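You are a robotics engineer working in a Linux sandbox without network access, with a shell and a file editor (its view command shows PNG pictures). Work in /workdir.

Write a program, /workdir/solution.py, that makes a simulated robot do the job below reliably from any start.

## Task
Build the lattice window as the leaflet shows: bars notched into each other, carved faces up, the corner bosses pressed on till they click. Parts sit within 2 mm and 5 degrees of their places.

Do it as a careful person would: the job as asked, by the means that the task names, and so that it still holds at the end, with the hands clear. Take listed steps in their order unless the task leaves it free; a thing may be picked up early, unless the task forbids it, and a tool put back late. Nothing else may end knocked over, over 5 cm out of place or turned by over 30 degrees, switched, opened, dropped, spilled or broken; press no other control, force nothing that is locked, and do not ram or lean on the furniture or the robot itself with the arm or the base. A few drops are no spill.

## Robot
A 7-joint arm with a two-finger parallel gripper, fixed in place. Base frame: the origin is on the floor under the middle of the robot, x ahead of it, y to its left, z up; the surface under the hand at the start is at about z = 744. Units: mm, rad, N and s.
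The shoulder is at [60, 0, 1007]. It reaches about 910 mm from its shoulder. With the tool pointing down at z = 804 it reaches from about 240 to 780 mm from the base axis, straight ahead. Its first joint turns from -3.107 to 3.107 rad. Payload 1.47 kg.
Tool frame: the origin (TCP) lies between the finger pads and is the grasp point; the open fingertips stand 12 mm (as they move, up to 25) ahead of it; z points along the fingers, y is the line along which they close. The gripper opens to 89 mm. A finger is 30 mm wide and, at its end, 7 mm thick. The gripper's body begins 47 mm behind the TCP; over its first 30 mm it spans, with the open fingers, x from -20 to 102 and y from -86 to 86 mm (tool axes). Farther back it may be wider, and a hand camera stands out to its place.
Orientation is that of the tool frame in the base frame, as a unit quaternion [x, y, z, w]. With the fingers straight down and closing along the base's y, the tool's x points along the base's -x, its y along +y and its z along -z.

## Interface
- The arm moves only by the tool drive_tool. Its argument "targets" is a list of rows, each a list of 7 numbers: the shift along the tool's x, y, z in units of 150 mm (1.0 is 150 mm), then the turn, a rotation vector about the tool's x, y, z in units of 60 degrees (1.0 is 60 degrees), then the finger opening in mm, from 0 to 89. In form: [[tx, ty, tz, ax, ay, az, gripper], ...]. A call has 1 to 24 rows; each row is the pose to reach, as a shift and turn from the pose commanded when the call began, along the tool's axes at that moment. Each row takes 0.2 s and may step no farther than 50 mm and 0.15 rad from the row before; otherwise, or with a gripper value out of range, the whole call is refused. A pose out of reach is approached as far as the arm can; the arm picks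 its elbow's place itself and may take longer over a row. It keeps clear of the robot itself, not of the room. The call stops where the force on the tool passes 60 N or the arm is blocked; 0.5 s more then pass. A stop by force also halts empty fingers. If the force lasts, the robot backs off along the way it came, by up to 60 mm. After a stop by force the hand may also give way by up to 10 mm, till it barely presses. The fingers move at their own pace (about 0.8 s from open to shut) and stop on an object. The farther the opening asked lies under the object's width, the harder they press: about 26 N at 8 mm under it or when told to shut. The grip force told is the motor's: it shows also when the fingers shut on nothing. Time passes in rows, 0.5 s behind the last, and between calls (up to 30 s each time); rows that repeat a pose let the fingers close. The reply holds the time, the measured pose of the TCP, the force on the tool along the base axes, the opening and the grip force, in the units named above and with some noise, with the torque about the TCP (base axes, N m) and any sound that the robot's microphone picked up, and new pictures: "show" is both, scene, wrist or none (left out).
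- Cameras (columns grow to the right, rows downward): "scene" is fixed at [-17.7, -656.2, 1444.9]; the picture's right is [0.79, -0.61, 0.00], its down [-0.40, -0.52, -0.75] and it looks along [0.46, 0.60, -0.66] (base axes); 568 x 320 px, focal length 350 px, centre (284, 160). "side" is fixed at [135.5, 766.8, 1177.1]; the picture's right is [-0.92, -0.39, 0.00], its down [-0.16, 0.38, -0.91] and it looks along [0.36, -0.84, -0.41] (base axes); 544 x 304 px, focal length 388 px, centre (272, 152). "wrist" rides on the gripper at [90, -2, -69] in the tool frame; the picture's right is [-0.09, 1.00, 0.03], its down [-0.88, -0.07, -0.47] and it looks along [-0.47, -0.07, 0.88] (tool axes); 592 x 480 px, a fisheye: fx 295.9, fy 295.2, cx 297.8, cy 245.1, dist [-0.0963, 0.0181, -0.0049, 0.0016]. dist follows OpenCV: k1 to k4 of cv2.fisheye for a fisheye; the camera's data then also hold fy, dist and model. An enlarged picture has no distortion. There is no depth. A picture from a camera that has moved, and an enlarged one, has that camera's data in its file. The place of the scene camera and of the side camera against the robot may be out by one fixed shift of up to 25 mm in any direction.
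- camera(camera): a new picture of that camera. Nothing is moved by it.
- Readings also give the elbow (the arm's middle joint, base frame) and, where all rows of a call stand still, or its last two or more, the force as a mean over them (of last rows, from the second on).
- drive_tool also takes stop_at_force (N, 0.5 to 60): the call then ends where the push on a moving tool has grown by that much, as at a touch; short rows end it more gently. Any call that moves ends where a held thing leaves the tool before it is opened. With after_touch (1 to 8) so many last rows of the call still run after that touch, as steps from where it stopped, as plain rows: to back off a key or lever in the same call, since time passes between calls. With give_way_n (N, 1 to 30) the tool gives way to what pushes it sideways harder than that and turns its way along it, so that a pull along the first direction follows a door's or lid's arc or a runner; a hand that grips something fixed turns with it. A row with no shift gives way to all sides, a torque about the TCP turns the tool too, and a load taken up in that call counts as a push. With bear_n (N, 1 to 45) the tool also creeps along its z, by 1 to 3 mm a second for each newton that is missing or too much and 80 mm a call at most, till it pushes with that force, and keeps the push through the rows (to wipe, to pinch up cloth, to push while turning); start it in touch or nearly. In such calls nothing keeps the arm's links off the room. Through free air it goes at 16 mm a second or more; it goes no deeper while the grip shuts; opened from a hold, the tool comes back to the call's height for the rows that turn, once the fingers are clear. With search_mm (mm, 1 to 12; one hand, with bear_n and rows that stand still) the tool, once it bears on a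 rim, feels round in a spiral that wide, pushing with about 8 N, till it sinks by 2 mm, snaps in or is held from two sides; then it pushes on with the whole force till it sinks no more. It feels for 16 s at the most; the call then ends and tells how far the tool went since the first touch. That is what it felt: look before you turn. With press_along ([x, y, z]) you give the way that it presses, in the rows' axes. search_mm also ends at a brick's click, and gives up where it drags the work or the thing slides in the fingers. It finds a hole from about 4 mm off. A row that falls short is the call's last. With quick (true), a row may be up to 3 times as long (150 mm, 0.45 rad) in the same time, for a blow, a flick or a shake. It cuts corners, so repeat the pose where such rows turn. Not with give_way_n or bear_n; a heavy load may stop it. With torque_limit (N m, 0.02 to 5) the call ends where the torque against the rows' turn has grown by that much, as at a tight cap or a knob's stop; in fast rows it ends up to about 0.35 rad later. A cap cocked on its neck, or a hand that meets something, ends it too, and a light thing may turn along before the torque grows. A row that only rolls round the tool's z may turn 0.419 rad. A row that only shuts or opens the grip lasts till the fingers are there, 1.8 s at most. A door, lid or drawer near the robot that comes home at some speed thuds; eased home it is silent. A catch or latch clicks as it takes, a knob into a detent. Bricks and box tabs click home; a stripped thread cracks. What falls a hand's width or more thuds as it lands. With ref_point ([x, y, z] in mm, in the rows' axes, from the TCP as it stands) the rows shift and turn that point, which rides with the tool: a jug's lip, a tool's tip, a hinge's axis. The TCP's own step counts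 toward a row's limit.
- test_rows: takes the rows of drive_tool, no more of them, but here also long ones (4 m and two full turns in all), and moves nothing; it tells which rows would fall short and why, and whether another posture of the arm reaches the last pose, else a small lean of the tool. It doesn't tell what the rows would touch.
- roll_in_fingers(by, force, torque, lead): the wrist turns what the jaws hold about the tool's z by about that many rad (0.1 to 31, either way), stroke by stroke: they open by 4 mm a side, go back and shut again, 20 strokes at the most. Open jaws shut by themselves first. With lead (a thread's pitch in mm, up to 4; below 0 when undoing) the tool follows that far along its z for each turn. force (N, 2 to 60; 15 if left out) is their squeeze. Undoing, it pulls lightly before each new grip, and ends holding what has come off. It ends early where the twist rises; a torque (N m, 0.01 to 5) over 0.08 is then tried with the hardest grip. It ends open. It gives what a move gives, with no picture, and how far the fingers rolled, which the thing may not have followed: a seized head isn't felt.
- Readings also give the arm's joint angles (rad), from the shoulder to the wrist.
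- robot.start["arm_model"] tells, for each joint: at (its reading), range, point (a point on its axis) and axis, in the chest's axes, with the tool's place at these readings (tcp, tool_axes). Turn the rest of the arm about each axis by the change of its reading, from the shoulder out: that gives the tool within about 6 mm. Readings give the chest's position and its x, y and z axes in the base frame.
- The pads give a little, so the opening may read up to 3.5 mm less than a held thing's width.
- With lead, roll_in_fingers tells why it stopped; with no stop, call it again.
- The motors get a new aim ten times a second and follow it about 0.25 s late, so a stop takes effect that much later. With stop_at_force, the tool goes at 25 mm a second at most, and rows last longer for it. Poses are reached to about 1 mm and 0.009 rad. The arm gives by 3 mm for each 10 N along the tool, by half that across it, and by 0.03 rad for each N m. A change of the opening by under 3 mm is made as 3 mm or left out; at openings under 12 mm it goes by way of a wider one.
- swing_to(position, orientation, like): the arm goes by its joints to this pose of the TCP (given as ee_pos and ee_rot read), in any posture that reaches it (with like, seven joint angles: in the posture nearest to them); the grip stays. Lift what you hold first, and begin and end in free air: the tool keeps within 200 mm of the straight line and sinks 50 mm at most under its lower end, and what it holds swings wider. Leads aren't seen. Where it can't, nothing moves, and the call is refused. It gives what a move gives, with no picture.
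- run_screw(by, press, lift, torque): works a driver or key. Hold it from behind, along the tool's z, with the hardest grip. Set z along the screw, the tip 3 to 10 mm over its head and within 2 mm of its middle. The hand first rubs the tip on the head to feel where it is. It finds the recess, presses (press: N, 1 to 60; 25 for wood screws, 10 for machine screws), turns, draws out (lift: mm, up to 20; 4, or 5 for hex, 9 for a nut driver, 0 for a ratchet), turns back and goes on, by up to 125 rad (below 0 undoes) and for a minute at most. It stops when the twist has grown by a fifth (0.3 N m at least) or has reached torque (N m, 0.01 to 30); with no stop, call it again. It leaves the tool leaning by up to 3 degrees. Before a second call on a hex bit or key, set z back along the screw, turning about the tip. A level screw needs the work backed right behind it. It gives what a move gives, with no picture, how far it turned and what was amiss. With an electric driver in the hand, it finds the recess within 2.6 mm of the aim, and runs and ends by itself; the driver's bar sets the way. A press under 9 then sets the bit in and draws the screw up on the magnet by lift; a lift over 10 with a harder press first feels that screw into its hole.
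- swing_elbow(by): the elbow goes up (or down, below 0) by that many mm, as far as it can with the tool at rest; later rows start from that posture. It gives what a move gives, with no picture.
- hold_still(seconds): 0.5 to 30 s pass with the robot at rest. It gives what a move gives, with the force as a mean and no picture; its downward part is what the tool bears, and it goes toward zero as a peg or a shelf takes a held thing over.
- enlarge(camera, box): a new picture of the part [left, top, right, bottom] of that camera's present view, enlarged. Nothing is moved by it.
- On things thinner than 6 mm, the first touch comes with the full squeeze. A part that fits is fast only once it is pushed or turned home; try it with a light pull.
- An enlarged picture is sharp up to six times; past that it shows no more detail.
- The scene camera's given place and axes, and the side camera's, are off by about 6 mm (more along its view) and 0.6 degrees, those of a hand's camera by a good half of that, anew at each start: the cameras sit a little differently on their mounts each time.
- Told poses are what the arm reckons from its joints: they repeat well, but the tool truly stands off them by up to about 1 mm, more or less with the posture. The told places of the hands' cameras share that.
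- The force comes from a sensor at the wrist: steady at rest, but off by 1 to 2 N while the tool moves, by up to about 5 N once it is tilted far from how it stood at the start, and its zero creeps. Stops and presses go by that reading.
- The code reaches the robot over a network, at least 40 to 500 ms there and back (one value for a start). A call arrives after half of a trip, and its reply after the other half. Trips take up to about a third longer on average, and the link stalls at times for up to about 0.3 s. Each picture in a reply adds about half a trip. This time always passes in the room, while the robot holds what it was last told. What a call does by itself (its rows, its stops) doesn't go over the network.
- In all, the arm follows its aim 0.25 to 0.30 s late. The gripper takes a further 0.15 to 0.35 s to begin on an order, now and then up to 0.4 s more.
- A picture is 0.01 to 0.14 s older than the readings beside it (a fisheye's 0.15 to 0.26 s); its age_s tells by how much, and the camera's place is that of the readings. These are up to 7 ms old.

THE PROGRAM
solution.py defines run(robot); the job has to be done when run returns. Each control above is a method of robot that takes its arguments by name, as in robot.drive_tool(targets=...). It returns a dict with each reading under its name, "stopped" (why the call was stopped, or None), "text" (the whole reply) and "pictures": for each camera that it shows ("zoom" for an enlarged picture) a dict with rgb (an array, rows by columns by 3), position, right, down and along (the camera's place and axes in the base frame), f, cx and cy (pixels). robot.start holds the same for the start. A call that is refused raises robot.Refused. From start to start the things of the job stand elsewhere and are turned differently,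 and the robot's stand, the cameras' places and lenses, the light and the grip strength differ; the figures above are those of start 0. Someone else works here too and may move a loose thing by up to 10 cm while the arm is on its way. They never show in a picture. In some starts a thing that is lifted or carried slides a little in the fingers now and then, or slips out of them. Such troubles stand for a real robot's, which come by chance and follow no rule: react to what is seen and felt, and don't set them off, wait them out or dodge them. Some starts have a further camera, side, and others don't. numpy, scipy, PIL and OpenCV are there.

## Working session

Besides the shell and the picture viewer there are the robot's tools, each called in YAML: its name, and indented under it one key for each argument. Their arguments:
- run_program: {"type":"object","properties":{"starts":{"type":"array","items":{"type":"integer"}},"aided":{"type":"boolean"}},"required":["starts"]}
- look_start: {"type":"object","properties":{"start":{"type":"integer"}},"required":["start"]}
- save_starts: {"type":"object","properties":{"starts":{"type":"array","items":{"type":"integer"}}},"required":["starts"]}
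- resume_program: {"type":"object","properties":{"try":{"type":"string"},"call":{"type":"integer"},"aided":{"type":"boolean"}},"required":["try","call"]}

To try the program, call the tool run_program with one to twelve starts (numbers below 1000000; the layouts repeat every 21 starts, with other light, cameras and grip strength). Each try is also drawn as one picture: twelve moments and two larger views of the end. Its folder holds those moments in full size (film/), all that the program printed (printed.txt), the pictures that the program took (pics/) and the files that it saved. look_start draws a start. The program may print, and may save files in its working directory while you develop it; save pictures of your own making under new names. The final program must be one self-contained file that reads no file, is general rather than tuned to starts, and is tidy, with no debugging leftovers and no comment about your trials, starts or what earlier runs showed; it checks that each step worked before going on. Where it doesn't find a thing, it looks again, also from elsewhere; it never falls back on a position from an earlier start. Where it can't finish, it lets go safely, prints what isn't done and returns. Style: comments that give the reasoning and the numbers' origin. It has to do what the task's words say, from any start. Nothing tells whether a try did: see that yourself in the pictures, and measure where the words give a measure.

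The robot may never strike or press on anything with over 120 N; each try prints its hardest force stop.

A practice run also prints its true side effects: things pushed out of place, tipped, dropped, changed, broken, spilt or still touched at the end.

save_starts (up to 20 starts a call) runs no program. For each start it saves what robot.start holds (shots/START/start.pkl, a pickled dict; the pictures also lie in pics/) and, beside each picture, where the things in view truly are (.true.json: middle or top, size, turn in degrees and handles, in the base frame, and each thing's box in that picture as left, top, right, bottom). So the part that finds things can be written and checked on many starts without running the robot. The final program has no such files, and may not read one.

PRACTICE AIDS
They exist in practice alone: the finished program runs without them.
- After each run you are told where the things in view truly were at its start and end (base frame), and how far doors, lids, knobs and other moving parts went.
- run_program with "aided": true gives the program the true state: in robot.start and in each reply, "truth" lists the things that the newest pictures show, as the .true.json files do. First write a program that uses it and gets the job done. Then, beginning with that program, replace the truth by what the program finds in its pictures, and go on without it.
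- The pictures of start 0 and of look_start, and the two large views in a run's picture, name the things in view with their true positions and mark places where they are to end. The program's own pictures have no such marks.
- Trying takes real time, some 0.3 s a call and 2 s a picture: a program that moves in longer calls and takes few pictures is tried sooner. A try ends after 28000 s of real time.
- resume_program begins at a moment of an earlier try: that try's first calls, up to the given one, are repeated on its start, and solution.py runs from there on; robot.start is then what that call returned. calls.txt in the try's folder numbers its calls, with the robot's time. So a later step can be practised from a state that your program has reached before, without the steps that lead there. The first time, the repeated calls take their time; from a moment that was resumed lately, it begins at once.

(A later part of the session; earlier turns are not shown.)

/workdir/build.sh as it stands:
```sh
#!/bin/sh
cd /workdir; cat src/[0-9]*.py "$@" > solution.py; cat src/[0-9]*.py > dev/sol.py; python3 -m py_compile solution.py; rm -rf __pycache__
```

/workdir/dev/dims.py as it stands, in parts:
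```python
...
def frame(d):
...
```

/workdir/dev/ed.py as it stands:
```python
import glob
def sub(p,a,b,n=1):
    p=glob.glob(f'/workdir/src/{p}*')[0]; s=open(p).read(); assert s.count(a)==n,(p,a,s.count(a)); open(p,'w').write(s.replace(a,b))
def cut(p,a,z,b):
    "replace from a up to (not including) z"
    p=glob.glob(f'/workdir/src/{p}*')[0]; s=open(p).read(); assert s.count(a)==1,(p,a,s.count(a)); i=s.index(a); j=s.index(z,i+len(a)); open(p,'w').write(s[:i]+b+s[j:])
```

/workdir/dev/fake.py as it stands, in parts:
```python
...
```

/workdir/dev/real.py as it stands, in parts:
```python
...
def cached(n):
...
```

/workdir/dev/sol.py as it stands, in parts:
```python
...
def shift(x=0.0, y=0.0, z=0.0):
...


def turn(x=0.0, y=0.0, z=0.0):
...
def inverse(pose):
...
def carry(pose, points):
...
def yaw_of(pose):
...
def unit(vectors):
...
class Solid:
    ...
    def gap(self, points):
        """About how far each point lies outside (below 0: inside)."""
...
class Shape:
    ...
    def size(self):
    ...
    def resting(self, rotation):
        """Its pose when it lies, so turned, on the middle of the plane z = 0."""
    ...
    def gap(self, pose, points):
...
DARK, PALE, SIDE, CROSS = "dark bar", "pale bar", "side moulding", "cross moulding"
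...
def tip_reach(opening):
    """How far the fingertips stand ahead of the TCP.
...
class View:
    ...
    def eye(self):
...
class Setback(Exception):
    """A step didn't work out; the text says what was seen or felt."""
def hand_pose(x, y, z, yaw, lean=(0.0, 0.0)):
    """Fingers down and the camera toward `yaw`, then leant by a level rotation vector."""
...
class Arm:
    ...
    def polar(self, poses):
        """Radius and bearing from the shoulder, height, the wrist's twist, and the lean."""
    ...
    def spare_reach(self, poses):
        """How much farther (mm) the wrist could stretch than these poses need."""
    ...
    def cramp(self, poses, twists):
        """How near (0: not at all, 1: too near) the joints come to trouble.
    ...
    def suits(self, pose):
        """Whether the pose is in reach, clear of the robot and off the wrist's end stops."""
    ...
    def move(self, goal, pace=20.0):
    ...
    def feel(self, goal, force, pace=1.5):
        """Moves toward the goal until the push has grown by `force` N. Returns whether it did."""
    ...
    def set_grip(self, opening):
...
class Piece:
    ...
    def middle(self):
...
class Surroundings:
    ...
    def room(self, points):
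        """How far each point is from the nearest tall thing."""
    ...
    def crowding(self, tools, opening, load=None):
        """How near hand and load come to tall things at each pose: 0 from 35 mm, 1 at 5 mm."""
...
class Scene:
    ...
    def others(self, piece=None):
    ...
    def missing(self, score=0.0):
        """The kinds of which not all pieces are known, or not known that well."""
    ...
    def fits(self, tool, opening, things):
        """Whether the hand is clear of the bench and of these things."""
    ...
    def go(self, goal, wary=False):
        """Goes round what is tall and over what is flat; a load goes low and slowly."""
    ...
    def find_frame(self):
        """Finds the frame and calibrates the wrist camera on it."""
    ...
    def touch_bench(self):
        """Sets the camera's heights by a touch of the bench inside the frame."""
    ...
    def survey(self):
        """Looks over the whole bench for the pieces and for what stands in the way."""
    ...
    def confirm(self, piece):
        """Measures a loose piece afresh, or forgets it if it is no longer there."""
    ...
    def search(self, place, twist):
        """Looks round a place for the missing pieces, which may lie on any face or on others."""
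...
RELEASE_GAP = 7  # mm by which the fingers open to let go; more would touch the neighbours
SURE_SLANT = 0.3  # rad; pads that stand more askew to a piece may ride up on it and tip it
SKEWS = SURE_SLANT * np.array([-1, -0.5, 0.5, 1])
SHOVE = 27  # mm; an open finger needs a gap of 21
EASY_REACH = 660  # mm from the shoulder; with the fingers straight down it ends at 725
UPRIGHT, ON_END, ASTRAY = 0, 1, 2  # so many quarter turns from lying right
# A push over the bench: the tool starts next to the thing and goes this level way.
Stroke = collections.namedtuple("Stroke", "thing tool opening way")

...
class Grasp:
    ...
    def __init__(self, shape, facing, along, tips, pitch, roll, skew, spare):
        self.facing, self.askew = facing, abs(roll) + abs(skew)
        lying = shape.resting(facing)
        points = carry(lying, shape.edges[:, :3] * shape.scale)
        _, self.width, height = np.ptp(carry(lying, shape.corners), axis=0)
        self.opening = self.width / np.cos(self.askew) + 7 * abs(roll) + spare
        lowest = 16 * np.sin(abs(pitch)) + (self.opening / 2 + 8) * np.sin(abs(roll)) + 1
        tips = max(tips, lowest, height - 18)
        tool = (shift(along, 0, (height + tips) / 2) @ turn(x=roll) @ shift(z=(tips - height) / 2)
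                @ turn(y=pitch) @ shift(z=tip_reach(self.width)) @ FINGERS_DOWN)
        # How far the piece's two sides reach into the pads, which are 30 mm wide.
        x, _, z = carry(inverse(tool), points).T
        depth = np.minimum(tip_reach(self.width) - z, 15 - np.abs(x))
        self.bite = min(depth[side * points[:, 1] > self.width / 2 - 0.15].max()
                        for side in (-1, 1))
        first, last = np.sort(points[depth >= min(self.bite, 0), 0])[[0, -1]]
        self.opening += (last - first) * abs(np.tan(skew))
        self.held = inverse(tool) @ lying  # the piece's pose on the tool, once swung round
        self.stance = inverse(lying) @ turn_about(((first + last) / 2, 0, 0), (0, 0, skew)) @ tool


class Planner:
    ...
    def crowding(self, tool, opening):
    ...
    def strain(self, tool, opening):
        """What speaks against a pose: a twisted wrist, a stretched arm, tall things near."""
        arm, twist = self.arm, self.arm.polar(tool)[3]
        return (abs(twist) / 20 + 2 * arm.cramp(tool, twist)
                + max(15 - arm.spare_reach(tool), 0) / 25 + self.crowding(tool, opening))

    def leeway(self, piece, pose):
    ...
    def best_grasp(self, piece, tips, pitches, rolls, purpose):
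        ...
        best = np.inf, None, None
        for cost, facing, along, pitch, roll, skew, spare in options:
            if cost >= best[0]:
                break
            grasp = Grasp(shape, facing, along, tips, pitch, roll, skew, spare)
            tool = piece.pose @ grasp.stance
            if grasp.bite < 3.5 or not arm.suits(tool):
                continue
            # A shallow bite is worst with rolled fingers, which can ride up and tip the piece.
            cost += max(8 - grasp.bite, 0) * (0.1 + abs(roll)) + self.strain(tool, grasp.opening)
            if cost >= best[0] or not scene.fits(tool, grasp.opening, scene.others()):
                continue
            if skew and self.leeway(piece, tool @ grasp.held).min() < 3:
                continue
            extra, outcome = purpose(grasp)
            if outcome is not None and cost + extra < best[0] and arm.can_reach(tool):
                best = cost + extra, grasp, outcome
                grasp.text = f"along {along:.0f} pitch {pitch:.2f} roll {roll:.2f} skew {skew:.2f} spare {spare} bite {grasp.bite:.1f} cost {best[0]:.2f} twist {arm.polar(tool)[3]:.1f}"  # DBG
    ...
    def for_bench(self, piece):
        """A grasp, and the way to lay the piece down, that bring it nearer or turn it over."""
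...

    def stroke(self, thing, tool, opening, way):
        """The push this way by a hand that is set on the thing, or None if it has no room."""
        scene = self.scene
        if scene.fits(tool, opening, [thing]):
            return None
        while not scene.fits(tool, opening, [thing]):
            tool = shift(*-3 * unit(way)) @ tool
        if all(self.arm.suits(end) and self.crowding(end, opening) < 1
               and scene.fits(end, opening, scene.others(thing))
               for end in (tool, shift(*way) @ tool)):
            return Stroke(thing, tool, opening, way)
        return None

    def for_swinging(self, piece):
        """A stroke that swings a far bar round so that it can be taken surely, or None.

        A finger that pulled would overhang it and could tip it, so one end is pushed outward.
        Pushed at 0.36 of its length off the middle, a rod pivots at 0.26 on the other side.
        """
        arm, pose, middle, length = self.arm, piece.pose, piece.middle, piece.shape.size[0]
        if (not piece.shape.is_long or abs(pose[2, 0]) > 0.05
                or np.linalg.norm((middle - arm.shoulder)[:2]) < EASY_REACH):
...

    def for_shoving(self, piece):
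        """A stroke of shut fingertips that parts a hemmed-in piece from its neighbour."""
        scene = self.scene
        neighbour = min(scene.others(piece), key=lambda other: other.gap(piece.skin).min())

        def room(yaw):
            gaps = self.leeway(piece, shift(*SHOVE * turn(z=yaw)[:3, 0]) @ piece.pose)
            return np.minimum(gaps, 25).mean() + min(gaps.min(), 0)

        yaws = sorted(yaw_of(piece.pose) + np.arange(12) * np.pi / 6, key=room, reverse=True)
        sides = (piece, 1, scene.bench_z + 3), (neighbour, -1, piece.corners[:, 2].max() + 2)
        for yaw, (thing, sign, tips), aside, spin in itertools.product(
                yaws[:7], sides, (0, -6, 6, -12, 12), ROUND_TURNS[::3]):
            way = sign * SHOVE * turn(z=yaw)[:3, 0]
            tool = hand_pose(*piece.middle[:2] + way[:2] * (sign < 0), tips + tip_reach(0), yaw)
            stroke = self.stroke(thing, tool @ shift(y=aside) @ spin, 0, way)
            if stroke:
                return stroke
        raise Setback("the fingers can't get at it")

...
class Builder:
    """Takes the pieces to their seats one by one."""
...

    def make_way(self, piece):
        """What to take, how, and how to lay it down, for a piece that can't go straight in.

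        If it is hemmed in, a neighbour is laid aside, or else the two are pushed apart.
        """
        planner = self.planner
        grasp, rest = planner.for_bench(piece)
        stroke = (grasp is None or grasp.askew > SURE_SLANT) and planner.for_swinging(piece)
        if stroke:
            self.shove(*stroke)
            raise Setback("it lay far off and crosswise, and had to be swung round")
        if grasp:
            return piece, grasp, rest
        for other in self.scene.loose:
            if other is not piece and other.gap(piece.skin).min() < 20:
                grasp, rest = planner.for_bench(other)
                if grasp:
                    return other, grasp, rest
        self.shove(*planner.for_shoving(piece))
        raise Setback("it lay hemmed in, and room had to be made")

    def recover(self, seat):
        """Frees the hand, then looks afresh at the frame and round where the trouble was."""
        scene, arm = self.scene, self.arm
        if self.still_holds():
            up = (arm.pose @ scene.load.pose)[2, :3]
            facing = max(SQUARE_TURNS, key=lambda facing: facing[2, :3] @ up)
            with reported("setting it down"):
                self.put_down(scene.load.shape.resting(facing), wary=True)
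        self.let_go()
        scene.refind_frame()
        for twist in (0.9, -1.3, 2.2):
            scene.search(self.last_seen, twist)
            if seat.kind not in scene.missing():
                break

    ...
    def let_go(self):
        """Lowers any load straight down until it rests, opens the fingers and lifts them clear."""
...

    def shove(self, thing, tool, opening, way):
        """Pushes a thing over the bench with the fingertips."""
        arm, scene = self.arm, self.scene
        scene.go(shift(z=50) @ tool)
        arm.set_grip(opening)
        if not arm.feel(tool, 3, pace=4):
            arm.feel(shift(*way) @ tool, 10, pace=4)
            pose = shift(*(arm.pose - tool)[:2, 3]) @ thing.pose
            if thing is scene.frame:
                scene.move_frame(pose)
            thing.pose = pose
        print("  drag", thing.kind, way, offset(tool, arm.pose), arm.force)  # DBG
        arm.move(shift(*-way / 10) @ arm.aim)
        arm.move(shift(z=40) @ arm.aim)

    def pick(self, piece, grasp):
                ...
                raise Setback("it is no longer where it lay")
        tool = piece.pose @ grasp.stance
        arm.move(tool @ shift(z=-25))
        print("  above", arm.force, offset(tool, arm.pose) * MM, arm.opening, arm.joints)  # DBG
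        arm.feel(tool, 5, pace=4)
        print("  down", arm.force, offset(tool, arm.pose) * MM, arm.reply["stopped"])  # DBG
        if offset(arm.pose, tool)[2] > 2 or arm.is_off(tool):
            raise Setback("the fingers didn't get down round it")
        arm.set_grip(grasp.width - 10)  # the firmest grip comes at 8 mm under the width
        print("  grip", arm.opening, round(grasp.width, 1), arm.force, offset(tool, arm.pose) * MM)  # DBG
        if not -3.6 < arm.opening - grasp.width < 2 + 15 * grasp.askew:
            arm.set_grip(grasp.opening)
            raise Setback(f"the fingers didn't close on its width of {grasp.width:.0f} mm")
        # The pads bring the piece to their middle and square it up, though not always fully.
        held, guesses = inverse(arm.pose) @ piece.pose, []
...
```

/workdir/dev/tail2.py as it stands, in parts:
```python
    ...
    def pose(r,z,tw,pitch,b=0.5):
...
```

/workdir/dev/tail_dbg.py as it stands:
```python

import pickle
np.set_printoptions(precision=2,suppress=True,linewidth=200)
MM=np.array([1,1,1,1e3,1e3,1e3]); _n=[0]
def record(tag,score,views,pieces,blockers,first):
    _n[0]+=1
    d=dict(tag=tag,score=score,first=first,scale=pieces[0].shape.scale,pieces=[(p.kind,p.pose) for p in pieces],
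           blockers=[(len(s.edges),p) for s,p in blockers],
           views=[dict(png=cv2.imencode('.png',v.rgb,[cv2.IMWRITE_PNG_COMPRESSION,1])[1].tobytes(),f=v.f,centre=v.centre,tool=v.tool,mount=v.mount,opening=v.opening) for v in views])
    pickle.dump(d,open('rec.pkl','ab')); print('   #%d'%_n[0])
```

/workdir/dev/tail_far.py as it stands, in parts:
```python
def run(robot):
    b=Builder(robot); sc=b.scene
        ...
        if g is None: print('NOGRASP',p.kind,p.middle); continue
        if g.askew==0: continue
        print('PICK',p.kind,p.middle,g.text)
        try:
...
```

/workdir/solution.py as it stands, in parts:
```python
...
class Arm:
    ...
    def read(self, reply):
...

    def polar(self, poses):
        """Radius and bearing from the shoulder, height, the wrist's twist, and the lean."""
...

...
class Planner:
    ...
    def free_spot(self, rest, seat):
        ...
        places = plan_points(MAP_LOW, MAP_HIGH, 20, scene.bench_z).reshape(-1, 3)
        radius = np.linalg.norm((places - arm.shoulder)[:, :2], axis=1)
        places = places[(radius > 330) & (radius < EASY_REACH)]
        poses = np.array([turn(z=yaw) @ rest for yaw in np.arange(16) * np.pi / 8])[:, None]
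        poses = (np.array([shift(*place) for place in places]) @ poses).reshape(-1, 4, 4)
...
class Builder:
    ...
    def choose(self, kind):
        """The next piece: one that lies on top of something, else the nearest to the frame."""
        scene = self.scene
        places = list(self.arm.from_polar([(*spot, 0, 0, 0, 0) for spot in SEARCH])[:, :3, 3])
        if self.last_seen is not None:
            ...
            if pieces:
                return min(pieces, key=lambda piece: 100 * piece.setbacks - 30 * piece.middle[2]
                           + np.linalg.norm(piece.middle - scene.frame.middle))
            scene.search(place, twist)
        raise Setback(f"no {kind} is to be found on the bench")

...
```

```bash
cd /workdir; cd dev; python3 - <<'E'
from ed import *
cut('65','    def for_swinging(self, piece):','    def for_shoving(self, piece):','''    def for_raking(self, piece):
        """A stroke of shut fingertips that draws a far piece nearer, or None.

        A long piece is drawn by one end, which takes half the push and is less apt to tip it.
        """
        arm, length = self.arm, piece.shape.size[0] * piece.shape.is_long
        if np.linalg.norm((piece.middle - arm.shoulder)[:2]) < EASY_REACH:
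            return None
        for lean, end, twist in itertools.product(np.arange(9) * 0.1, (-1, 1), (1.57, -1.57)):
            spot = piece.middle + 0.3 * end * length * piece.pose[:3, 0]
            bearing = arm.bearing(spot)
            way = -RAKE * turn(z=bearing)[:3, 0]
            tool = hand_pose(*spot[:2], self.scene.bench_z + 3 + 7 * lean, bearing + twist,
                             -lean * turn(z=bearing)[:2, 1]) @ shift(z=-tip_reach(0))
            stroke = self.stroke(piece, tool, way)
            if stroke and self.scene.surroundings.room(piece.skin + way).min() > 5:
                print("RAKE", lean, end, twist, way)  # DBG
                return stroke
        return None

''')
cut('65','    def stroke(self, thing, tool, opening, way):','    def for_raking(self, piece):','''    def stroke(self, thing, tool, way):
        """The push this way by shut fingers that are set on the thing, or None if it can't be."""
        scene = self.scene
        if scene.fits(tool, 0, [thing]):
            return None
        while not scene.fits(tool, 0, [thing]):
            tool = shift(*-3 * unit(way)) @ tool
        if all(self.arm.suits(end) and self.crowding(end, 0) < 1
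               and scene.fits(end, 0, scene.others(thing)) for end in (tool, shift(*way) @ tool)):
            return Stroke(thing, tool, way)
        return None

''')
sub('65','self.stroke(thing, tool @ shift(y=aside) @ spin, 0, way)','self.stroke(thing, tool @ shift(y=aside) @ spin, way)')
sub('65','"thing tool opening way"','"thing tool way"')
sub('65','EASY_REACH = 660 ','RAKE = 70  # mm; that swings a bar by about 0.6 rad\nEASY_REACH = 660 ')
sub('70','planner.for_swinging(piece)','planner.for_raking(piece)')
sub('70','it lay far off and crosswise, and had to be swung round','it lay too far off, and had to be drawn nearer')
sub('70','''    def shove(self, thing, tool, opening, way):
        """Pushes a thing over the bench with the fingertips."""
        arm, scene = self.arm, self.scene
        scene.go(shift(z=50) @ tool)
        arm.set_grip(opening)
''','''    def shove(self, thing, tool, way):
        """Pushes a thing over the bench with shut fingertips."""
        arm, scene = self.arm, self.scene
        arm.set_grip(0)
        scene.go(shift(z=40) @ tool)
''')
E
cd ..; ./build.sh dev/tail_dbg.py; cd dev; python3 - <<'E'
from real import *
b=cached(9); sc=b.scene; pl=b.planner; arm=b.arm
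p=min(sc.loose,key=lambda p:np.linalg.norm(p.middle[:2]-(808,368))); base=p.pose.copy()
for R in (np.eye(4),turn(x=np.pi/2)):
    p.pose=base@p.shape.resting(R); s=pl.for_raking(p)
    if s: print(arm.spare_reach(s.tool),arm.cramp(s.tool,arm.polar(s.tool)[3]),s.tool[:3,2],carry(inverse(base)@s.tool,(0,0,tip_reach(0))),pl.crowding(s.tool,0),pl.crowding(shift(*s.way)@s.tool,0))
E
cd ..; cat > dev/tail_roll.py <<'E'

def run(robot):
    b=Builder(robot); sc=b.scene; arm=b.arm
    sc.find_frame(); sc.touch_bench(); sc.survey(); print('missing',sc.missing(),len(sc.loose))
    far=lambda: max((p for p in sc.loose if p.kind==DARK),key=lambda p:p.middle[0])
    p=far(); g,rest=b.planner.for_bench(p); print('PICK',g.text)
    try:
        for extra in ('touch','touch',0,'touch',0,-1,'touch',-1):
            arm.grip=g.opening; sc.go(p.pose@g.stance@shift(z=-35))
            if not sc.confirm(p): print('LOST'); break
            tool=p.pose@g.stance; arm.move(tool@shift(z=-25))
            if extra=='touch':
                arm.feel(tool,5,pace=4); t=arm.feel(shift(z=-4)@tool,3,pace=1)
            else: t=arm.feel(shift(z=-extra)@tool,5,pace=4)
            d=arm.pose[2,3]-tool[2,3]; arm.set_grip(g.width-10)
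            print('TRY',extra,t,round(d,1),'->',arm.opening,arm.force,round(arm.pose[2,3]-tool[2,3],1))
            arm.set_grip(g.opening); arm.move(arm.aim@shift(z=-35),pace=10)
        if p not in sc.loose: sc.search(p.middle,.9); p=far()
        print('NOW',p.middle,p.pose[2,:3],yaw_of(p.pose))
        b.shove(*b.planner.for_raking(p)); sc.search(p.middle,.9); p=min((q for q in sc.loose if q.kind==DARK),key=lambda q:np.linalg.norm(q.middle-p.middle))
        print('NOW',p.middle,p.pose[2,:3],yaw_of(p.pose)); g,rest=b.planner.for_bench(p); print('PICK',g and g.text)
    except Setback as e:
        print('SETBACK',e); b.let_go()
    print(' '*2600+'.')
E
./build.sh dev/tail_dbg.py dev/tail_roll.py
```

```text
RAKE 0.7000000000000001 -1 1.57 [-60.86 -34.59  -0.  ]
12.26021741443742 0.0 [ 0.56  0.32 -0.76] [-46.8   32.85   7.9 ] 0.0 0.0
RAKE 0.7000000000000001 -1 1.57 [-60.86 -34.59  -0.  ]
15.217829192205272 0.0 [ 0.56  0.32 -0.76] [-47.09  29.87   7.9 ] 0.0 0.0
```

run_program:
  starts: [72,9]

```text
start 72: the program ran to its end; ended at 400 s after 220 calls; force stops 0; side effects: none; picture: runs/037_start72/film.png
truly, at the start (base frame, mm): dark lattice bar middle [560.0, -251.0, 742.0], turned -89.0 degrees; pale lattice bar middle [468.0, 327.0, 742.0], turned -94.0 degrees; dark lattice bar middle [700.0, 460.0, 742.0], turned 89.0 degrees; pale lattice bar middle [531.0, 266.0, 742.0], turned -91.0 degrees; dark lattice bar middle [808.0, 368.0, 742.0], turned -55.0 degrees; pale lattice bar middle [445.0, -256.0, 742.0], turned -88.0 degrees; dark lattice bar middle [655.0, 343.0, 742.0], turned -82.0 degrees; pale lattice bar middle [491.0, 265.0, 742.0], turned 86.0 degrees; side moulding middle [381.0, -303.0, 740.0], turned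 -84.0 degrees; cross moulding middle [597.0, 374.0, 740.0], turned -76.0 degrees; side moulding middle [507.0, -226.0, 740.0], turned -89.0 degrees; cross moulding middle [404.0, 283.0, 740.0], turned -82.0 degrees; peacock crest middle [634.0, -244.0, 741.0], turned 146.0 degrees; corner boss middle [600.0, -335.0, 741.0], turned 108.0 degrees; corner boss middle [822.0, -226.0, 741.0], turned 175.0 degrees; corner boss middle [690.0, -23.0, 741.0], turned -78.0 degrees
truly, at the end (base frame, mm): dark lattice bar middle [560.0, -251.0, 742.0], turned -89.0 degrees; pale lattice bar middle [468.0, 327.0, 742.0], turned -94.0 degrees; dark lattice bar middle [696.0, 460.0, 742.0], turned 86.0 degrees; pale lattice bar middle [531.0, 266.0, 742.0], turned -91.0 degrees; dark lattice bar middle [757.0, 334.0, 739.0], turned -46.0 degrees; pale lattice bar middle [445.0, -256.0, 742.0], turned -88.0 degrees; dark lattice bar middle [655.0, 343.0, 742.0], turned -82.0 degrees; pale lattice bar middle [491.0, 265.0, 742.0], turned 86.0 degrees; side moulding middle [381.0, -303.0, 740.0], turned -84.0 degrees; cross moulding middle [597.0, 374.0, 740.0], turned -76.0 degrees; side moulding middle [507.0, -226.0, 740.0], turned -89.0 degrees; cross moulding middle [404.0, 283.0, 740.0], turned -82.0 degrees; peacock crest middle [634.0, -244.0, 741.0], turned 146.0 degrees; corner boss middle [600.0, -335.0, 741.0], turned 108.0 degrees; corner boss middle [822.0, -226.0, 741.0], turned 175.0 degrees; corner boss middle [690.0, -23.0, 741.0], turned -78.0 degrees
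                                                                                                                                                                                                                                                                                                                                                                                                                                                                                                                                                                                                                                                                                                                                                                                                                                                                                                                                                                                                                                                                                                                                                                                                                                                                                                                                                                                                                                                                                                                                                                                                                                                                                                                                                                                                                                                                                                                                                                                                                                                                                                                                                                                                                                                                                                                                                                                                                                                                                                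                                                                                                  .

start 9: the program ran to its end; ended at 339 s after 205 calls; force stops 0; side effects: none; picture: runs/037_start9/film.png
truly, at the start (base frame, mm): dark lattice bar middle [560.0, -251.0, 742.0], turned -89.0 degrees; pale lattice bar middle [468.0, 327.0, 742.0], turned -94.0 degrees; dark lattice bar middle [700.0, 460.0, 742.0], turned 89.0 degrees; pale lattice bar middle [531.0, 266.0, 742.0], turned -91.0 degrees; dark lattice bar middle [808.0, 368.0, 742.0], turned -55.0 degrees; pale lattice bar middle [445.0, -256.0, 742.0], turned -88.0 degrees; dark lattice bar middle [655.0, 343.0, 742.0], turned -82.0 degrees; pale lattice bar middle [491.0, 265.0, 742.0], turned 86.0 degrees; side moulding middle [381.0, -303.0, 740.0], turned -84.0 degrees; cross moulding middle [597.0, 374.0, 740.0], turned -76.0 degrees; side moulding middle [507.0, -226.0, 740.0], turned -89.0 degrees; cross moulding middle [404.0, 283.0, 740.0], turned -82.0 degrees; peacock crest middle [634.0, -244.0, 741.0], turned 146.0 degrees; corner boss middle [600.0, -335.0, 741.0], turned 108.0 degrees; corner boss middle [822.0, -226.0, 741.0], turned 175.0 degrees; corner boss middle [690.0, -23.0, 741.0], turned -78.0 degrees
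truly, at the end (base frame, mm): dark lattice bar middle [560.0, -251.0, 742.0], turned -89.0 degrees; pale lattice bar middle [468.0, 327.0, 742.0], turned -94.0 degrees; dark lattice bar middle [693.0, 460.0, 742.0], turned 84.0 degrees; pale lattice bar middle [531.0, 266.0, 742.0], turned -91.0 degrees; dark lattice bar middle [754.0, 332.0, 739.0], turned -45.0 degrees; pale lattice bar middle [445.0, -256.0, 742.0], turned -88.0 degrees; dark lattice bar middle [655.0, 343.0, 742.0], turned -82.0 degrees; pale lattice bar middle [491.0, 265.0, 742.0], turned 86.0 degrees; side moulding middle [381.0, -303.0, 740.0], turned -84.0 degrees; cross moulding middle [597.0, 374.0, 740.0], turned -76.0 degrees; side moulding middle [507.0, -226.0, 740.0], turned -89.0 degrees; cross moulding middle [404.0, 283.0, 740.0], turned -82.0 degrees; peacock crest middle [634.0, -244.0, 741.0], turned 146.0 degrees; corner boss middle [600.0, -335.0, 741.0], turned 108.0 degrees; corner boss middle [822.0, -226.0, 741.0], turned 175.0 degrees; corner boss middle [690.0, -23.0, 741.0], turned -78.0 degrees
                                                                                                                                                                                                                                                                                                                                                                                                                                                                                                                                                                                                                                                                                                                                                                                                                                                                                                                                                                                                                                                                                                                                                                                                                                                                                                                                    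                                                                                                                                                                                                                                                                                                                                                                                                                                                                                                                                                                                                                                                                                                                                                                                                                                                                                                                                                                                                                                                                                                                                                                                                                                                              .
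```

```bash
cd /workdir; for d in runs/037_*; do echo $d; sed -n '/^missing/,$p' $d/printed.txt | grep -v "#\|crowd\|^ *\.$\|elbow\|rough\|confirm" | sed 's/  */ /g' | cut -c1-150 | head -40; done
```

```text
runs/037_start72
missing [] 17
PICK along 8 pitch 0.00 roll -0.48 skew 0.00 spare 5 bite 3.6 cost 4.83 twist 1.7
TRY touch False -2.4 -> 9.6 [0. 0.2 0.2] -4.1
TRY touch False -2.6 -> 9.6 [-0.3 -0.1 2.9] -2.8
TRY 0 False 1.8 -> 0.0 [-1.4 -0.6 4.7] 5.9
 SHORT [-0.32 1.54 -4.35 -5.93 2.01 -0.27] [ 0.4 1.56 0.4 0.27 -0.33 0.85 -1.72] [-0.2 0. 0.4]
 SHORT [ 0.07 -2.14 5.2 0.57 1.27 -1.38] [ 0.23 1.25 0.48 0.83 -0.5 0.66 -1.58] [0.4 0. 0. ]
TRY touch True -2.5 -> 9.6 [-0.3 0.1 2.6] -1.6
LOST
 second dark bar [806.5 365.94 738.88] up [ 0. 1. -0.] low -0.0 0.84 0.81
 second dark bar [806.5 365.95 738.88] up [ 0. 1. -0.] low -0.0 0.84 0.82
 second dark bar [804.43 364.5 735.91] up [-0. -0.03 1. ] low -6.1 0.59 0.52
 second dark bar [835.51 180.59 741.53] up [-0.59 -0.19 -0.79] low -48.4 0.49 0.28
 second dark bar [833.59 180.61 738.53] up [-0.59 -0.19 -0.79] low -51.4 0.48 0.29
 second dark bar [806.46 365.93 738.88] up [-0.03 1. -0.01] low -0.0 0.47 0.82
 second dark bar [838.25 196.49 757.38] up [-0.39 -0.1 -0.91] low -16.7 0.35 0.22
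NOW [806.5 365.95 738.88] [ 0. 1. -0.] -0.9536124327649778
RAKE 0.7000000000000001 -1 1.57 [-60.91 -34.49 -0. ]
 drag dark bar [-60.91 -34.49 -0. ] [ -0.61 -53.27 -45.46 -0. 0. -0. ] [0.6 0.7 2. ]
 second dark bar [756.69 334.12 738.88] up [ 0. 0.99 -0.13] low -0.0 0.87 0.84
 second dark bar [756.7 334.12 738.88] up [ 0. 0.99 -0.13] low -0.0 0.87 0.85
 second dark bar [756.7 334.12 738.88] up [ 0. 0.99 -0.13] low -0.0 0.86 0.83
 second dark bar [860.72 169.95 735.36] up [-0.87 -0.22 -0.45] low -75.2 0.51 0.25
 second dark bar [835.48 192.53 765.01] up [-0.49 -0.17 -0.85] low -17.3 0.48 0.32
 second dark bar [837.02 190.36 760.74] up [-0.49 -0.17 -0.85] low -21.8 0.47 0.31
 second dark bar [760.99 347.12 749.62] up [-0.2 0.1 -0.97] low -9.2 0.45 0.35
 second dark bar [755.31 344.2 749.65] up [ 0.35 0.01 -0.94] low -20.6 0.42 0.24
NOW [756.7 334.12 738.88] [ 0. 1. -0.] -0.807617448885747
PICK None
runs/037_start9
missing [] 17
PICK along 15 pitch 0.00 roll -0.48 skew 0.00 spare 5 bite 3.6 cost 4.91 twist 1.7
TRY touch False -2.6 -> 9.6 [ 0.6 -0.5 0.8] -4.7
LOST
 second dark bar [800.88 362.03 739.4 ] up [0. 1. 0.03] low 0.0 0.84 0.85
 second dark bar [800.88 362.04 739.4 ] up [0. 1. 0.02] low 0.0 0.83 0.83
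 second dark bar [800.88 362.04 739.4 ] up [0. 1. 0.02] low 0.0 0.83 0.83
 second dark bar [798.17 360.22 737.08] up [ 0. -0.16 0.99] low -5.9 0.54 0.46
 second dark bar [715.8 438.11 768.35] up [-0.21 0.02 -0.98] low 8.4 0.49 0.19
 second dark bar [795.49 359.67 739.62] up [-0.06 -0.12 -0.99] low -8.1 0.42 0.35
 second dark bar [805.53 363.79 727.32] up [-0.14 -0.04 -0.99] low -26.5 0.38 0.31
 second dark bar [832.71 183.73 752.98] up [-0.12 -0.2 -0.97] low 0.0 0.35 0.22
NOW [800.88 362.03 739.4 ] [0. 1. 0.] -0.9576411761018674
RAKE 0.6000000000000001 -1 1.57 [-60.93 -34.46 -0. ]
 drag dark bar [-60.93 -34.46 -0. ] [ -0.06 -57.44 -39.53 -0. 0. 0. ] [1.2 0. 2.4]
 second dark bar [754.41 331.9 739.38] up [ 0. 1. -0.02] low -0.1 0.89 0.81
 second dark bar [754.41 331.91 739.38] up [ 0. 1. -0.02] low -0.1 0.89 0.81
 second dark bar [693.59 459.99 741.48] up [ 0. 0.02 -1. ] low -1.0 0.87 0.65
 second dark bar [693.67 459.47 742.23] up [ 0. -0.01 1. ] low -0.0 0.85 0.8
 second dark bar [693.78 459.68 742.23] up [ 0. 0.02 -1. ] low -0.1 0.81 0.65
 second dark bar [695.53 459.73 743.32] up [0. 0.99 0.16] low 2.7 0.71 0.4
 second dark bar [695.57 459.62 743.53] up [0. 0.99 0.15] low 2.9 0.65 0.47
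 second dark bar [691.73 461.24 765.02] up [ 0.08 -0.23 -0.97] low 15.0 0.62 0.4
NOW [754.41 331.9 739.38] [ 0. 1. -0.] -0.7756245272796689
PICK None
```

```bash
cd /workdir; cd dev; python3 - <<'E'
from ed import *
cut('70','    def make_way(self, piece):','    def recover(self, seat):','''    def make_way(self, piece):
        """What to take, how, and how to lay it down, for a piece that can't go straight in.

        If it can't be taken at all, a neighbour is laid aside, or else it is pushed.
        """
        planner = self.planner
        for chosen in [piece] + [other for other in self.scene.loose
                                 if other is not piece and other.gap(piece.skin).min() < 20]:
            grasp, rest = planner.for_bench(chosen)
            if grasp:
                return chosen, grasp, rest
        self.shove(*planner.for_raking(piece) or planner.for_shoving(piece))
        raise Setback("it lay hemmed in or too far off, and a push was needed")

''')
sub('70','''        arm.set_grip(grasp.width - 10)''','''        if grasp.dip > 1:
            arm.feel(shift(z=-2 * grasp.dip) @ tool, 3, pace=1)
            print("  dip", arm.pose[2, 3] - tool[2, 3], arm.spare_reach(tool), arm.joints)  # DBG
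        arm.set_grip(grasp.width - 10)''')
sub('65','''SURE_SLANT = 0.3  # rad; pads that stand more askew to a piece may ride up on it and tip it
SKEWS = SURE_SLANT * np.array([-1, -0.5, 0.5, 1])
''','''SKEWS = (-0.3, -0.15, 0.15, 0.3)  # rad; with more, the pads' slanting edges ride up on a bar
''')
sub('65','''        first, last = np.sort(points[depth >= min(self.bite, 0), 0])[[0, -1]]
''','''        first, last = np.sort(points[depth >= min(self.bite, 0), 0])[[0, -1]]
        # A rolled finger's rounded tip leaves that much more room, which is taken up by feel.
        self.dip = 4 * abs(roll)
        self.bite += self.dip * (self.dip > 1)
''')
sub('65','''                + max(15 - arm.spare_reach(tool), 0) / 25 + self.crowding(tool, opening))''','''                + (max(18 - arm.spare_reach(tool), 0) / 10) ** 2 + self.crowding(tool, opening))''')
sub('65','''        """What speaks against a pose: a twisted wrist, a stretched arm, tall things near."""
''','''        """What speaks against a pose: a twisted wrist, a stretched arm, tall things near.

        In the last 10 mm of its reach, the arm misses its aim by some millimetres.
        """
''')
sub('65','''            # A shallow bite is worst with rolled fingers, which can ride up and tip the piece.
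''','''            # A shallow bite is worst with rolled fingers, of which the upper one may slip off.
''')
sub('65','''        A long piece is drawn by one end, which takes half the push and is less apt to tip it.
''','''        A long piece is drawn off its middle, which takes less push and is less apt to tip it.
''')
sub('65','RAKE = 70  # mm; that swings a bar by about 0.6 rad','RAKE = 70  # mm; that saves the hand 0.3 rad of lean')
sub('65','''        self.dip = 4 * abs(roll)
        self.bite += self.dip * (self.dip > 1)
''','''        self.dip = 4 * abs(roll) if abs(roll) > 0.2 else 0
        self.bite += self.dip
''')
sub('70','if grasp.dip > 1:','if grasp.dip:')
E
cd ..; ./build.sh dev/tail_dbg.py dev/tail_far.py; cd dev; timeout 570 python3 dry.py 9 16 8 13 1 2 10 0 3 4 5 6 7 11 12 14 | sed 's/ skew 0.00//g'
```

```text
9 973 22s dark bar [808. 368.] along -69 pitch 0.00 roll 0.48 spare 5 bite 5.5 -> [660. 240.] [0.0 0.0 0.0] | dark bar [700. 460.] along 0 pitch -0.70 bite 8.9 -> [700. 160.] [0.0 0.0 0.0] | boss [ 745. -297.] along 10 pitch -0.20 bite 5.7 -> [ 660. -260.] [0.0 0.0 0.0] | boss [ 822. -226.] along 10 pitch -0.90 bite 4.0 -> [ 700. -160.] [0.1 1.0 0.5]
16 962 13s dark bar [746. 407.] along 0 pitch -0.70 skew -0.30 bite 9.8 -> [640. 240.] [0.3 0.0 0.0] | crest [ 716. -419.] along 0 pitch -0.40 bite 9.3 -> [ 620. -340.] [0.0 0.0 0.0] | boss [695.  37.] along 10 pitch -0.40 bite 5.2 -> [660. -60.] [0.0 0.6 1.9]
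8 899 11s crest [ 775. -249.] along 0 pitch -0.30 bite 10.5 -> [ 680. -200.] [0.0 0.0 0.0] | cross moulding [773. 423.] along -17 pitch -0.70 skew -0.30 bite 7.0 -> [620. 340.] [0.6 0.4 0.4]
13 1036 16s crest [ 672. -424.] along 0 pitch -0.20 bite 9.6 -> [ 580. -400.] [0.0 0.0 0.0] | cross moulding [896. 216.] along -77 pitch -0.50 spare 5 bite 8.3 -> [680. 220.] [0.1 0.7 3.5] | boss [ 729. -453.] along 10 pitch -0.50 bite 5.3 -> [ 620. -340.] [0.0 0.0 0.0] | boss [ 672. -490.] along 0 pitch -0.30 bite 3.6 -> [ 580. -400.] [0.0 0.0 0.0]
1 967 16s dark bar [807. 155.] along 0 pitch -0.40 roll -0.06 bite 9.2 -> [520. 160.] [0.2 0.0 0.0] | boss [ 703. -421.] along 10 pitch -0.90 bite 4.1 -> [ 580. -380.] [0.0 0.6 0.3]
2 955 10s dark bar [744. 339.] along 0 pitch -0.30 bite 12.6 -> [520. 280.] [0.3 0.1 0.1]
10 992 14s dark bar [808. 120.] along -93 pitch -0.30 roll -0.06 bite 8.6 -> [640. 200.] [0.1 0.6 0.3] | boss [ 680. -139.] [0.0 0.2 0.6] | boss [ 693. -508.] along 10 pitch -0.50 bite 5.1 -> [ 580. -400.] [0.0 0.0 0.0]
0 872 6s 
3 1001 8s crest [ 704. -351.] along 0 pitch -0.10 bite 9.5 -> [ 620. -320.] [0.0 0.0 0.0] | cross moulding [ 687. -424.] along -15 pitch -0.30 bite 7.8 -> [ 560. -340.] [0.0 0.0 0.0]
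4 971 9s cross moulding [819. 138.] along 0 pitch -0.40 bite 8.3 -> [700. 140.] [0.0 0.0 0.0]
5 966 9s dark bar [738. 345.] along -7 pitch -0.30 bite 9.1 -> [ 600. -240.] [0.0 0.0 0.0] | boss [ 755. -385.] along 10 pitch -0.40 bite 4.6 -> [ 620. -340.] [0.0 0.0 0.0]
6 867 7s 
7 978 7s boss [745. -44.] [0.0 0.3 0.2]
11 908 6s dark bar [632. 290.] [0.0 0.0 4.1] | crest [ 729. -341.] along 0 pitch -0.20 bite 9.2 -> [ 680. -220.] [0.0 0.0 0.0] | boss [ 588. -434.] [0.2 0.4 0.4]
12 902 7s crest [ 714. -423.] along 0 pitch -0.40 bite 8.8 -> [ 660. -240.] [0.0 0.0 0.0]
14 931 7s 
```

```bash
cd /workdir/dev; python3 - <<'E'
from ed import *
sub('70','''        """The next piece: one that lies on top of something, else the nearest to the frame."""
        scene = self.scene
''','''        """The next piece: one that lies on top of something, else a near one.

        A far one comes last, as the hand has to lean over the others to get at it.
        """
        scene = self.scene

        def effort(piece):
            return (np.linalg.norm(piece.middle - scene.frame.middle) - 30 * piece.middle[2]
                    + 2 * max(self.arm.radius(piece.middle), EASY_REACH) + 100 * piece.setbacks)

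''')
sub('70','''                return min(pieces, key=lambda piece: 100 * piece.setbacks - 30 * piece.middle[2]
                           + np.linalg.norm(piece.middle - scene.frame.middle))
''','''                return min(pieces, key=effort)
''')
sub('40','''    def polar(self, poses):''','''    def radius(self, points):
        return np.linalg.norm((points - self.shoulder)[..., :2], axis=-1)

    def polar(self, poses):''')
sub('65','np.linalg.norm((piece.middle - arm.shoulder)[:2]) < EASY_REACH','arm.radius(piece.middle) < EASY_REACH')
sub('65','''        radius = np.linalg.norm((places - arm.shoulder)[:, :2], axis=1)
        places = places[(radius > 330) & (radius < EASY_REACH)]
''','''        places = places[(arm.radius(places) > 330) & (arm.radius(places) < EASY_REACH)]
''')
E
cd ..; sed -i 's/if g.askew==0: continue/if g.askew<0.2: continue/' dev/tail_far.py; ./build.sh dev/tail_dbg.py dev/tail_far.py; python3 -c "import ast;ast.parse(open('solution.py').read())"
```

```text
(no output)
```

run_program:
  starts: [72,9,51,30]

```text
start 72: the program ran to its end; ended at 294 s after 191 calls; force stops 0; side effects: none; picture: runs/038_start72/film.png
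truly, at the start (base frame, mm): dark lattice bar middle [560.0, -251.0, 742.0], turned -89.0 degrees; pale lattice bar middle [468.0, 327.0, 742.0], turned -94.0 degrees; dark lattice bar middle [700.0, 460.0, 742.0], turned 89.0 degrees; pale lattice bar middle [531.0, 266.0, 742.0], turned -91.0 degrees; dark lattice bar middle [808.0, 368.0, 742.0], turned -55.0 degrees; pale lattice bar middle [445.0, -256.0, 742.0], turned -88.0 degrees; dark lattice bar middle [655.0, 343.0, 742.0], turned -82.0 degrees; pale lattice bar middle [491.0, 265.0, 742.0], turned 86.0 degrees; side moulding middle [381.0, -303.0, 740.0], turned -84.0 degrees; cross moulding middle [597.0, 374.0, 740.0], turned -76.0 degrees; side moulding middle [507.0, -226.0, 740.0], turned -89.0 degrees; cross moulding middle [404.0, 283.0, 740.0], turned -82.0 degrees; peacock crest middle [634.0, -244.0, 741.0], turned 146.0 degrees; corner boss middle [600.0, -335.0, 741.0], turned 108.0 degrees; corner boss middle [822.0, -226.0, 741.0], turned 175.0 degrees; corner boss middle [690.0, -23.0, 741.0], turned -78.0 degrees
truly, at the end (base frame, mm): dark lattice bar middle [560.0, -251.0, 742.0], turned -89.0 degrees; pale lattice bar middle [468.0, 327.0, 742.0], turned -94.0 degrees; dark lattice bar middle [700.0, 460.0, 742.0], turned 89.0 degrees; pale lattice bar middle [531.0, 266.0, 742.0], turned -91.0 degrees; dark lattice bar middle [701.0, 140.0, 742.0], turned -90.0 degrees; pale lattice bar middle [445.0, -256.0, 742.0], turned -88.0 degrees; dark lattice bar middle [655.0, 343.0, 742.0], turned -82.0 degrees; pale lattice bar middle [491.0, 265.0, 742.0], turned 86.0 degrees; side moulding middle [381.0, -303.0, 740.0], turned -84.0 degrees; cross moulding middle [597.0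, 374.0, 740.0], turned -76.0 degrees; side moulding middle [507.0, -226.0, 740.0], turned -89.0 degrees; cross moulding middle [404.0, 283.0, 740.0], turned -82.0 degrees; peacock crest middle [634.0, -244.0, 741.0], turned 146.0 degrees; corner boss middle [600.0, -335.0, 741.0], turned 108.0 degrees; corner boss middle [822.0, -226.0, 741.0], turned 175.0 degrees; corner boss middle [690.0, -23.0, 741.0], turned -78.0 degrees
                                                                                                                                                                                                                                                                                                                                                                                                                                                                                                                                                                                                                                                                                                                                                                                                                                                                                                                                                                                                                                                                                                                                                                                                                                                                                                                                                                                                                                                                                                                                                                                                                                                                                                                                                                                                                                                                                                                                                                                                                                               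                                                                                                                                                                                                                                                                                                                                                                                                                                                                                                                                                   .

start 9: the program ran to its end; ended at 288 s after 190 calls; force stops 0; side effects: none; picture: runs/038_start9/film.png
truly, at the start (base frame, mm): dark lattice bar middle [560.0, -251.0, 742.0], turned -89.0 degrees; pale lattice bar middle [468.0, 327.0, 742.0], turned -94.0 degrees; dark lattice bar middle [700.0, 460.0, 742.0], turned 89.0 degrees; pale lattice bar middle [531.0, 266.0, 742.0], turned -91.0 degrees; dark lattice bar middle [808.0, 368.0, 742.0], turned -55.0 degrees; pale lattice bar middle [445.0, -256.0, 742.0], turned -88.0 degrees; dark lattice bar middle [655.0, 343.0, 742.0], turned -82.0 degrees; pale lattice bar middle [491.0, 265.0, 742.0], turned 86.0 degrees; side moulding middle [381.0, -303.0, 740.0], turned -84.0 degrees; cross moulding middle [597.0, 374.0, 740.0], turned -76.0 degrees; side moulding middle [507.0, -226.0, 740.0], turned -89.0 degrees; cross moulding middle [404.0, 283.0, 740.0], turned -82.0 degrees; peacock crest middle [634.0, -244.0, 741.0], turned 146.0 degrees; corner boss middle [600.0, -335.0, 741.0], turned 108.0 degrees; corner boss middle [822.0, -226.0, 741.0], turned 175.0 degrees; corner boss middle [690.0, -23.0, 741.0], turned -78.0 degrees
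truly, at the end (base frame, mm): dark lattice bar middle [560.0, -251.0, 742.0], turned -89.0 degrees; pale lattice bar middle [468.0, 327.0, 742.0], turned -94.0 degrees; dark lattice bar middle [700.0, 460.0, 742.0], turned 89.0 degrees; pale lattice bar middle [531.0, 266.0, 742.0], turned -91.0 degrees; dark lattice bar middle [701.0, 141.0, 742.0], turned -90.0 degrees; pale lattice bar middle [445.0, -256.0, 742.0], turned -88.0 degrees; dark lattice bar middle [655.0, 343.0, 742.0], turned -82.0 degrees; pale lattice bar middle [491.0, 265.0, 742.0], turned 86.0 degrees; side moulding middle [381.0, -303.0, 740.0], turned -84.0 degrees; cross moulding middle [597.0, 374.0, 740.0], turned -76.0 degrees; side moulding middle [507.0, -226.0, 740.0], turned -89.0 degrees; cross moulding middle [404.0, 283.0, 740.0], turned -82.0 degrees; peacock crest middle [634.0, -244.0, 741.0], turned 146.0 degrees; corner boss middle [600.0, -335.0, 741.0], turned 108.0 degrees; corner boss middle [822.0, -226.0, 741.0], turned 175.0 degrees; corner boss middle [690.0, -23.0, 741.0], turned -78.0 degrees
                                                                                                                                                                                                                                                                                                                                                                                                                                                                                                                                                                                                                                                                                                                                                                                                                                                                                                                                                                                                                                                                                                                                                                                                                                                                                                                                    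                                                                                                                                                                                                                                                                                                                                                                                                                                                                                                                                                                                                                                                                                                                                                                                                                                                                                                                                                                                                                                                                                                                                                                                                                                                              .

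start 51: the program ran to its end; ended at 249 s after 184 calls; force stops 0; side effects: none; picture: runs/038_start51/film.png
truly, at the start (base frame, mm): dark lattice bar middle [560.0, -251.0, 742.0], turned -89.0 degrees; pale lattice bar middle [468.0, 327.0, 742.0], turned -94.0 degrees; dark lattice bar middle [700.0, 460.0, 742.0], turned 89.0 degrees; pale lattice bar middle [531.0, 266.0, 742.0], turned -91.0 degrees; dark lattice bar middle [808.0, 368.0, 742.0], turned -55.0 degrees; pale lattice bar middle [445.0, -256.0, 742.0], turned -88.0 degrees; dark lattice bar middle [655.0, 343.0, 742.0], turned -82.0 degrees; pale lattice bar middle [491.0, 265.0, 742.0], turned 86.0 degrees; side moulding middle [381.0, -303.0, 740.0], turned -84.0 degrees; cross moulding middle [597.0, 374.0, 740.0], turned -76.0 degrees; side moulding middle [507.0, -226.0, 740.0], turned -89.0 degrees; cross moulding middle [404.0, 283.0, 740.0], turned -82.0 degrees; peacock crest middle [634.0, -244.0, 741.0], turned 146.0 degrees; corner boss middle [600.0, -335.0, 741.0], turned 108.0 degrees; corner boss middle [822.0, -226.0, 741.0], turned 175.0 degrees; corner boss middle [690.0, -23.0, 741.0], turned -78.0 degrees
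truly, at the end (base frame, mm): dark lattice bar middle [560.0, -251.0, 742.0], turned -89.0 degrees; pale lattice bar middle [468.0, 327.0, 742.0], turned -94.0 degrees; dark lattice bar middle [700.0, 460.0, 742.0], turned 89.0 degrees; pale lattice bar middle [531.0, 266.0, 742.0], turned -91.0 degrees; dark lattice bar middle [701.0, 141.0, 742.0], turned -89.0 degrees; pale lattice bar middle [445.0, -256.0, 742.0], turned -88.0 degrees; dark lattice bar middle [655.0, 343.0, 742.0], turned -82.0 degrees; pale lattice bar middle [491.0, 265.0, 742.0], turned 86.0 degrees; side moulding middle [381.0, -303.0, 740.0], turned -84.0 degrees; cross moulding middle [597.0, 374.0, 740.0], turned -76.0 degrees; side moulding middle [507.0, -226.0, 740.0], turned -89.0 degrees; cross moulding middle [404.0, 283.0, 740.0], turned -82.0 degrees; peacock crest middle [634.0, -244.0, 741.0], turned 146.0 degrees; corner boss middle [600.0, -335.0, 741.0], turned 108.0 degrees; corner boss middle [822.0, -226.0, 741.0], turned 175.0 degrees; corner boss middle [690.0, -23.0, 741.0], turned -78.0 degrees
                                                                                                                                                                                                                                                                                                                                                                                                                                                                                                                                                                                                                                                                                                                                                                                                                                                                                                                                                                                                                                                                                                                                                                                                                                                                                                                                    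                                                                                                                                                                                                                                                                                                                                                                                                                                                                                                                                                                                                                                                                                                                                                                                                                                                                                                                                                                                                                                                                                                                                                                                                                                                              .

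start 30: the program ran to its end; ended at 341 s after 212 calls; force stops 0; side effects: none; picture: runs/038_start30/film.png
truly, at the start (base frame, mm): dark lattice bar middle [560.0, -251.0, 742.0], turned -89.0 degrees; pale lattice bar middle [468.0, 327.0, 742.0], turned -94.0 degrees; dark lattice bar middle [700.0, 460.0, 742.0], turned 89.0 degrees; pale lattice bar middle [531.0, 266.0, 742.0], turned -91.0 degrees; dark lattice bar middle [808.0, 368.0, 742.0], turned -55.0 degrees; pale lattice bar middle [445.0, -256.0, 742.0], turned -88.0 degrees; dark lattice bar middle [655.0, 343.0, 742.0], turned -82.0 degrees; pale lattice bar middle [491.0, 265.0, 742.0], turned 86.0 degrees; side moulding middle [381.0, -303.0, 740.0], turned -84.0 degrees; cross moulding middle [597.0, 374.0, 740.0], turned -76.0 degrees; side moulding middle [507.0, -226.0, 740.0], turned -89.0 degrees; cross moulding middle [404.0, 283.0, 740.0], turned -82.0 degrees; peacock crest middle [634.0, -244.0, 741.0], turned 146.0 degrees; corner boss middle [600.0, -335.0, 741.0], turned 108.0 degrees; corner boss middle [822.0, -226.0, 741.0], turned 175.0 degrees; corner boss middle [690.0, -23.0, 741.0], turned -78.0 degrees
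truly, at the end (base frame, mm): dark lattice bar middle [560.0, -251.0, 742.0], turned -89.0 degrees; pale lattice bar middle [468.0, 327.0, 742.0], turned -94.0 degrees; dark lattice bar middle [700.0, 460.0, 742.0], turned 89.0 degrees; pale lattice bar middle [531.0, 266.0, 742.0], turned -91.0 degrees; dark lattice bar middle [699.0, 141.0, 742.0], turned -90.0 degrees; pale lattice bar middle [445.0, -256.0, 742.0], turned -88.0 degrees; dark lattice bar middle [655.0, 343.0, 742.0], turned -82.0 degrees; pale lattice bar middle [491.0, 265.0, 742.0], turned 86.0 degrees; side moulding middle [381.0, -303.0, 740.0], turned -84.0 degrees; cross moulding middle [597.0, 374.0, 740.0], turned -76.0 degrees; side moulding middle [507.0, -226.0, 740.0], turned -89.0 degrees; cross moulding middle [404.0, 283.0, 740.0], turned -82.0 degrees; peacock crest middle [634.0, -244.0, 741.0], turned 146.0 degrees; corner boss middle [600.0, -335.0, 741.0], turned 108.0 degrees; corner boss middle [822.0, -226.0, 741.0], turned 175.0 degrees; corner boss middle [690.0, -23.0, 741.0], turned -78.0 degrees
                                                                                                                                                                                                                                                                                                                                                                                                                                                                                                                                                                                                                                                                                                                                                                                                                                                                                                                                                                                                                                                                                                                                                                                                                                                                                                                                    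                                                                                                                                                                                                                                                                                                                                                                                                                                                                                                                                                                                                                                                                                                                                                                                                                                                                                                                                                                                                                                                                                                                                                                                                                                                              .
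```

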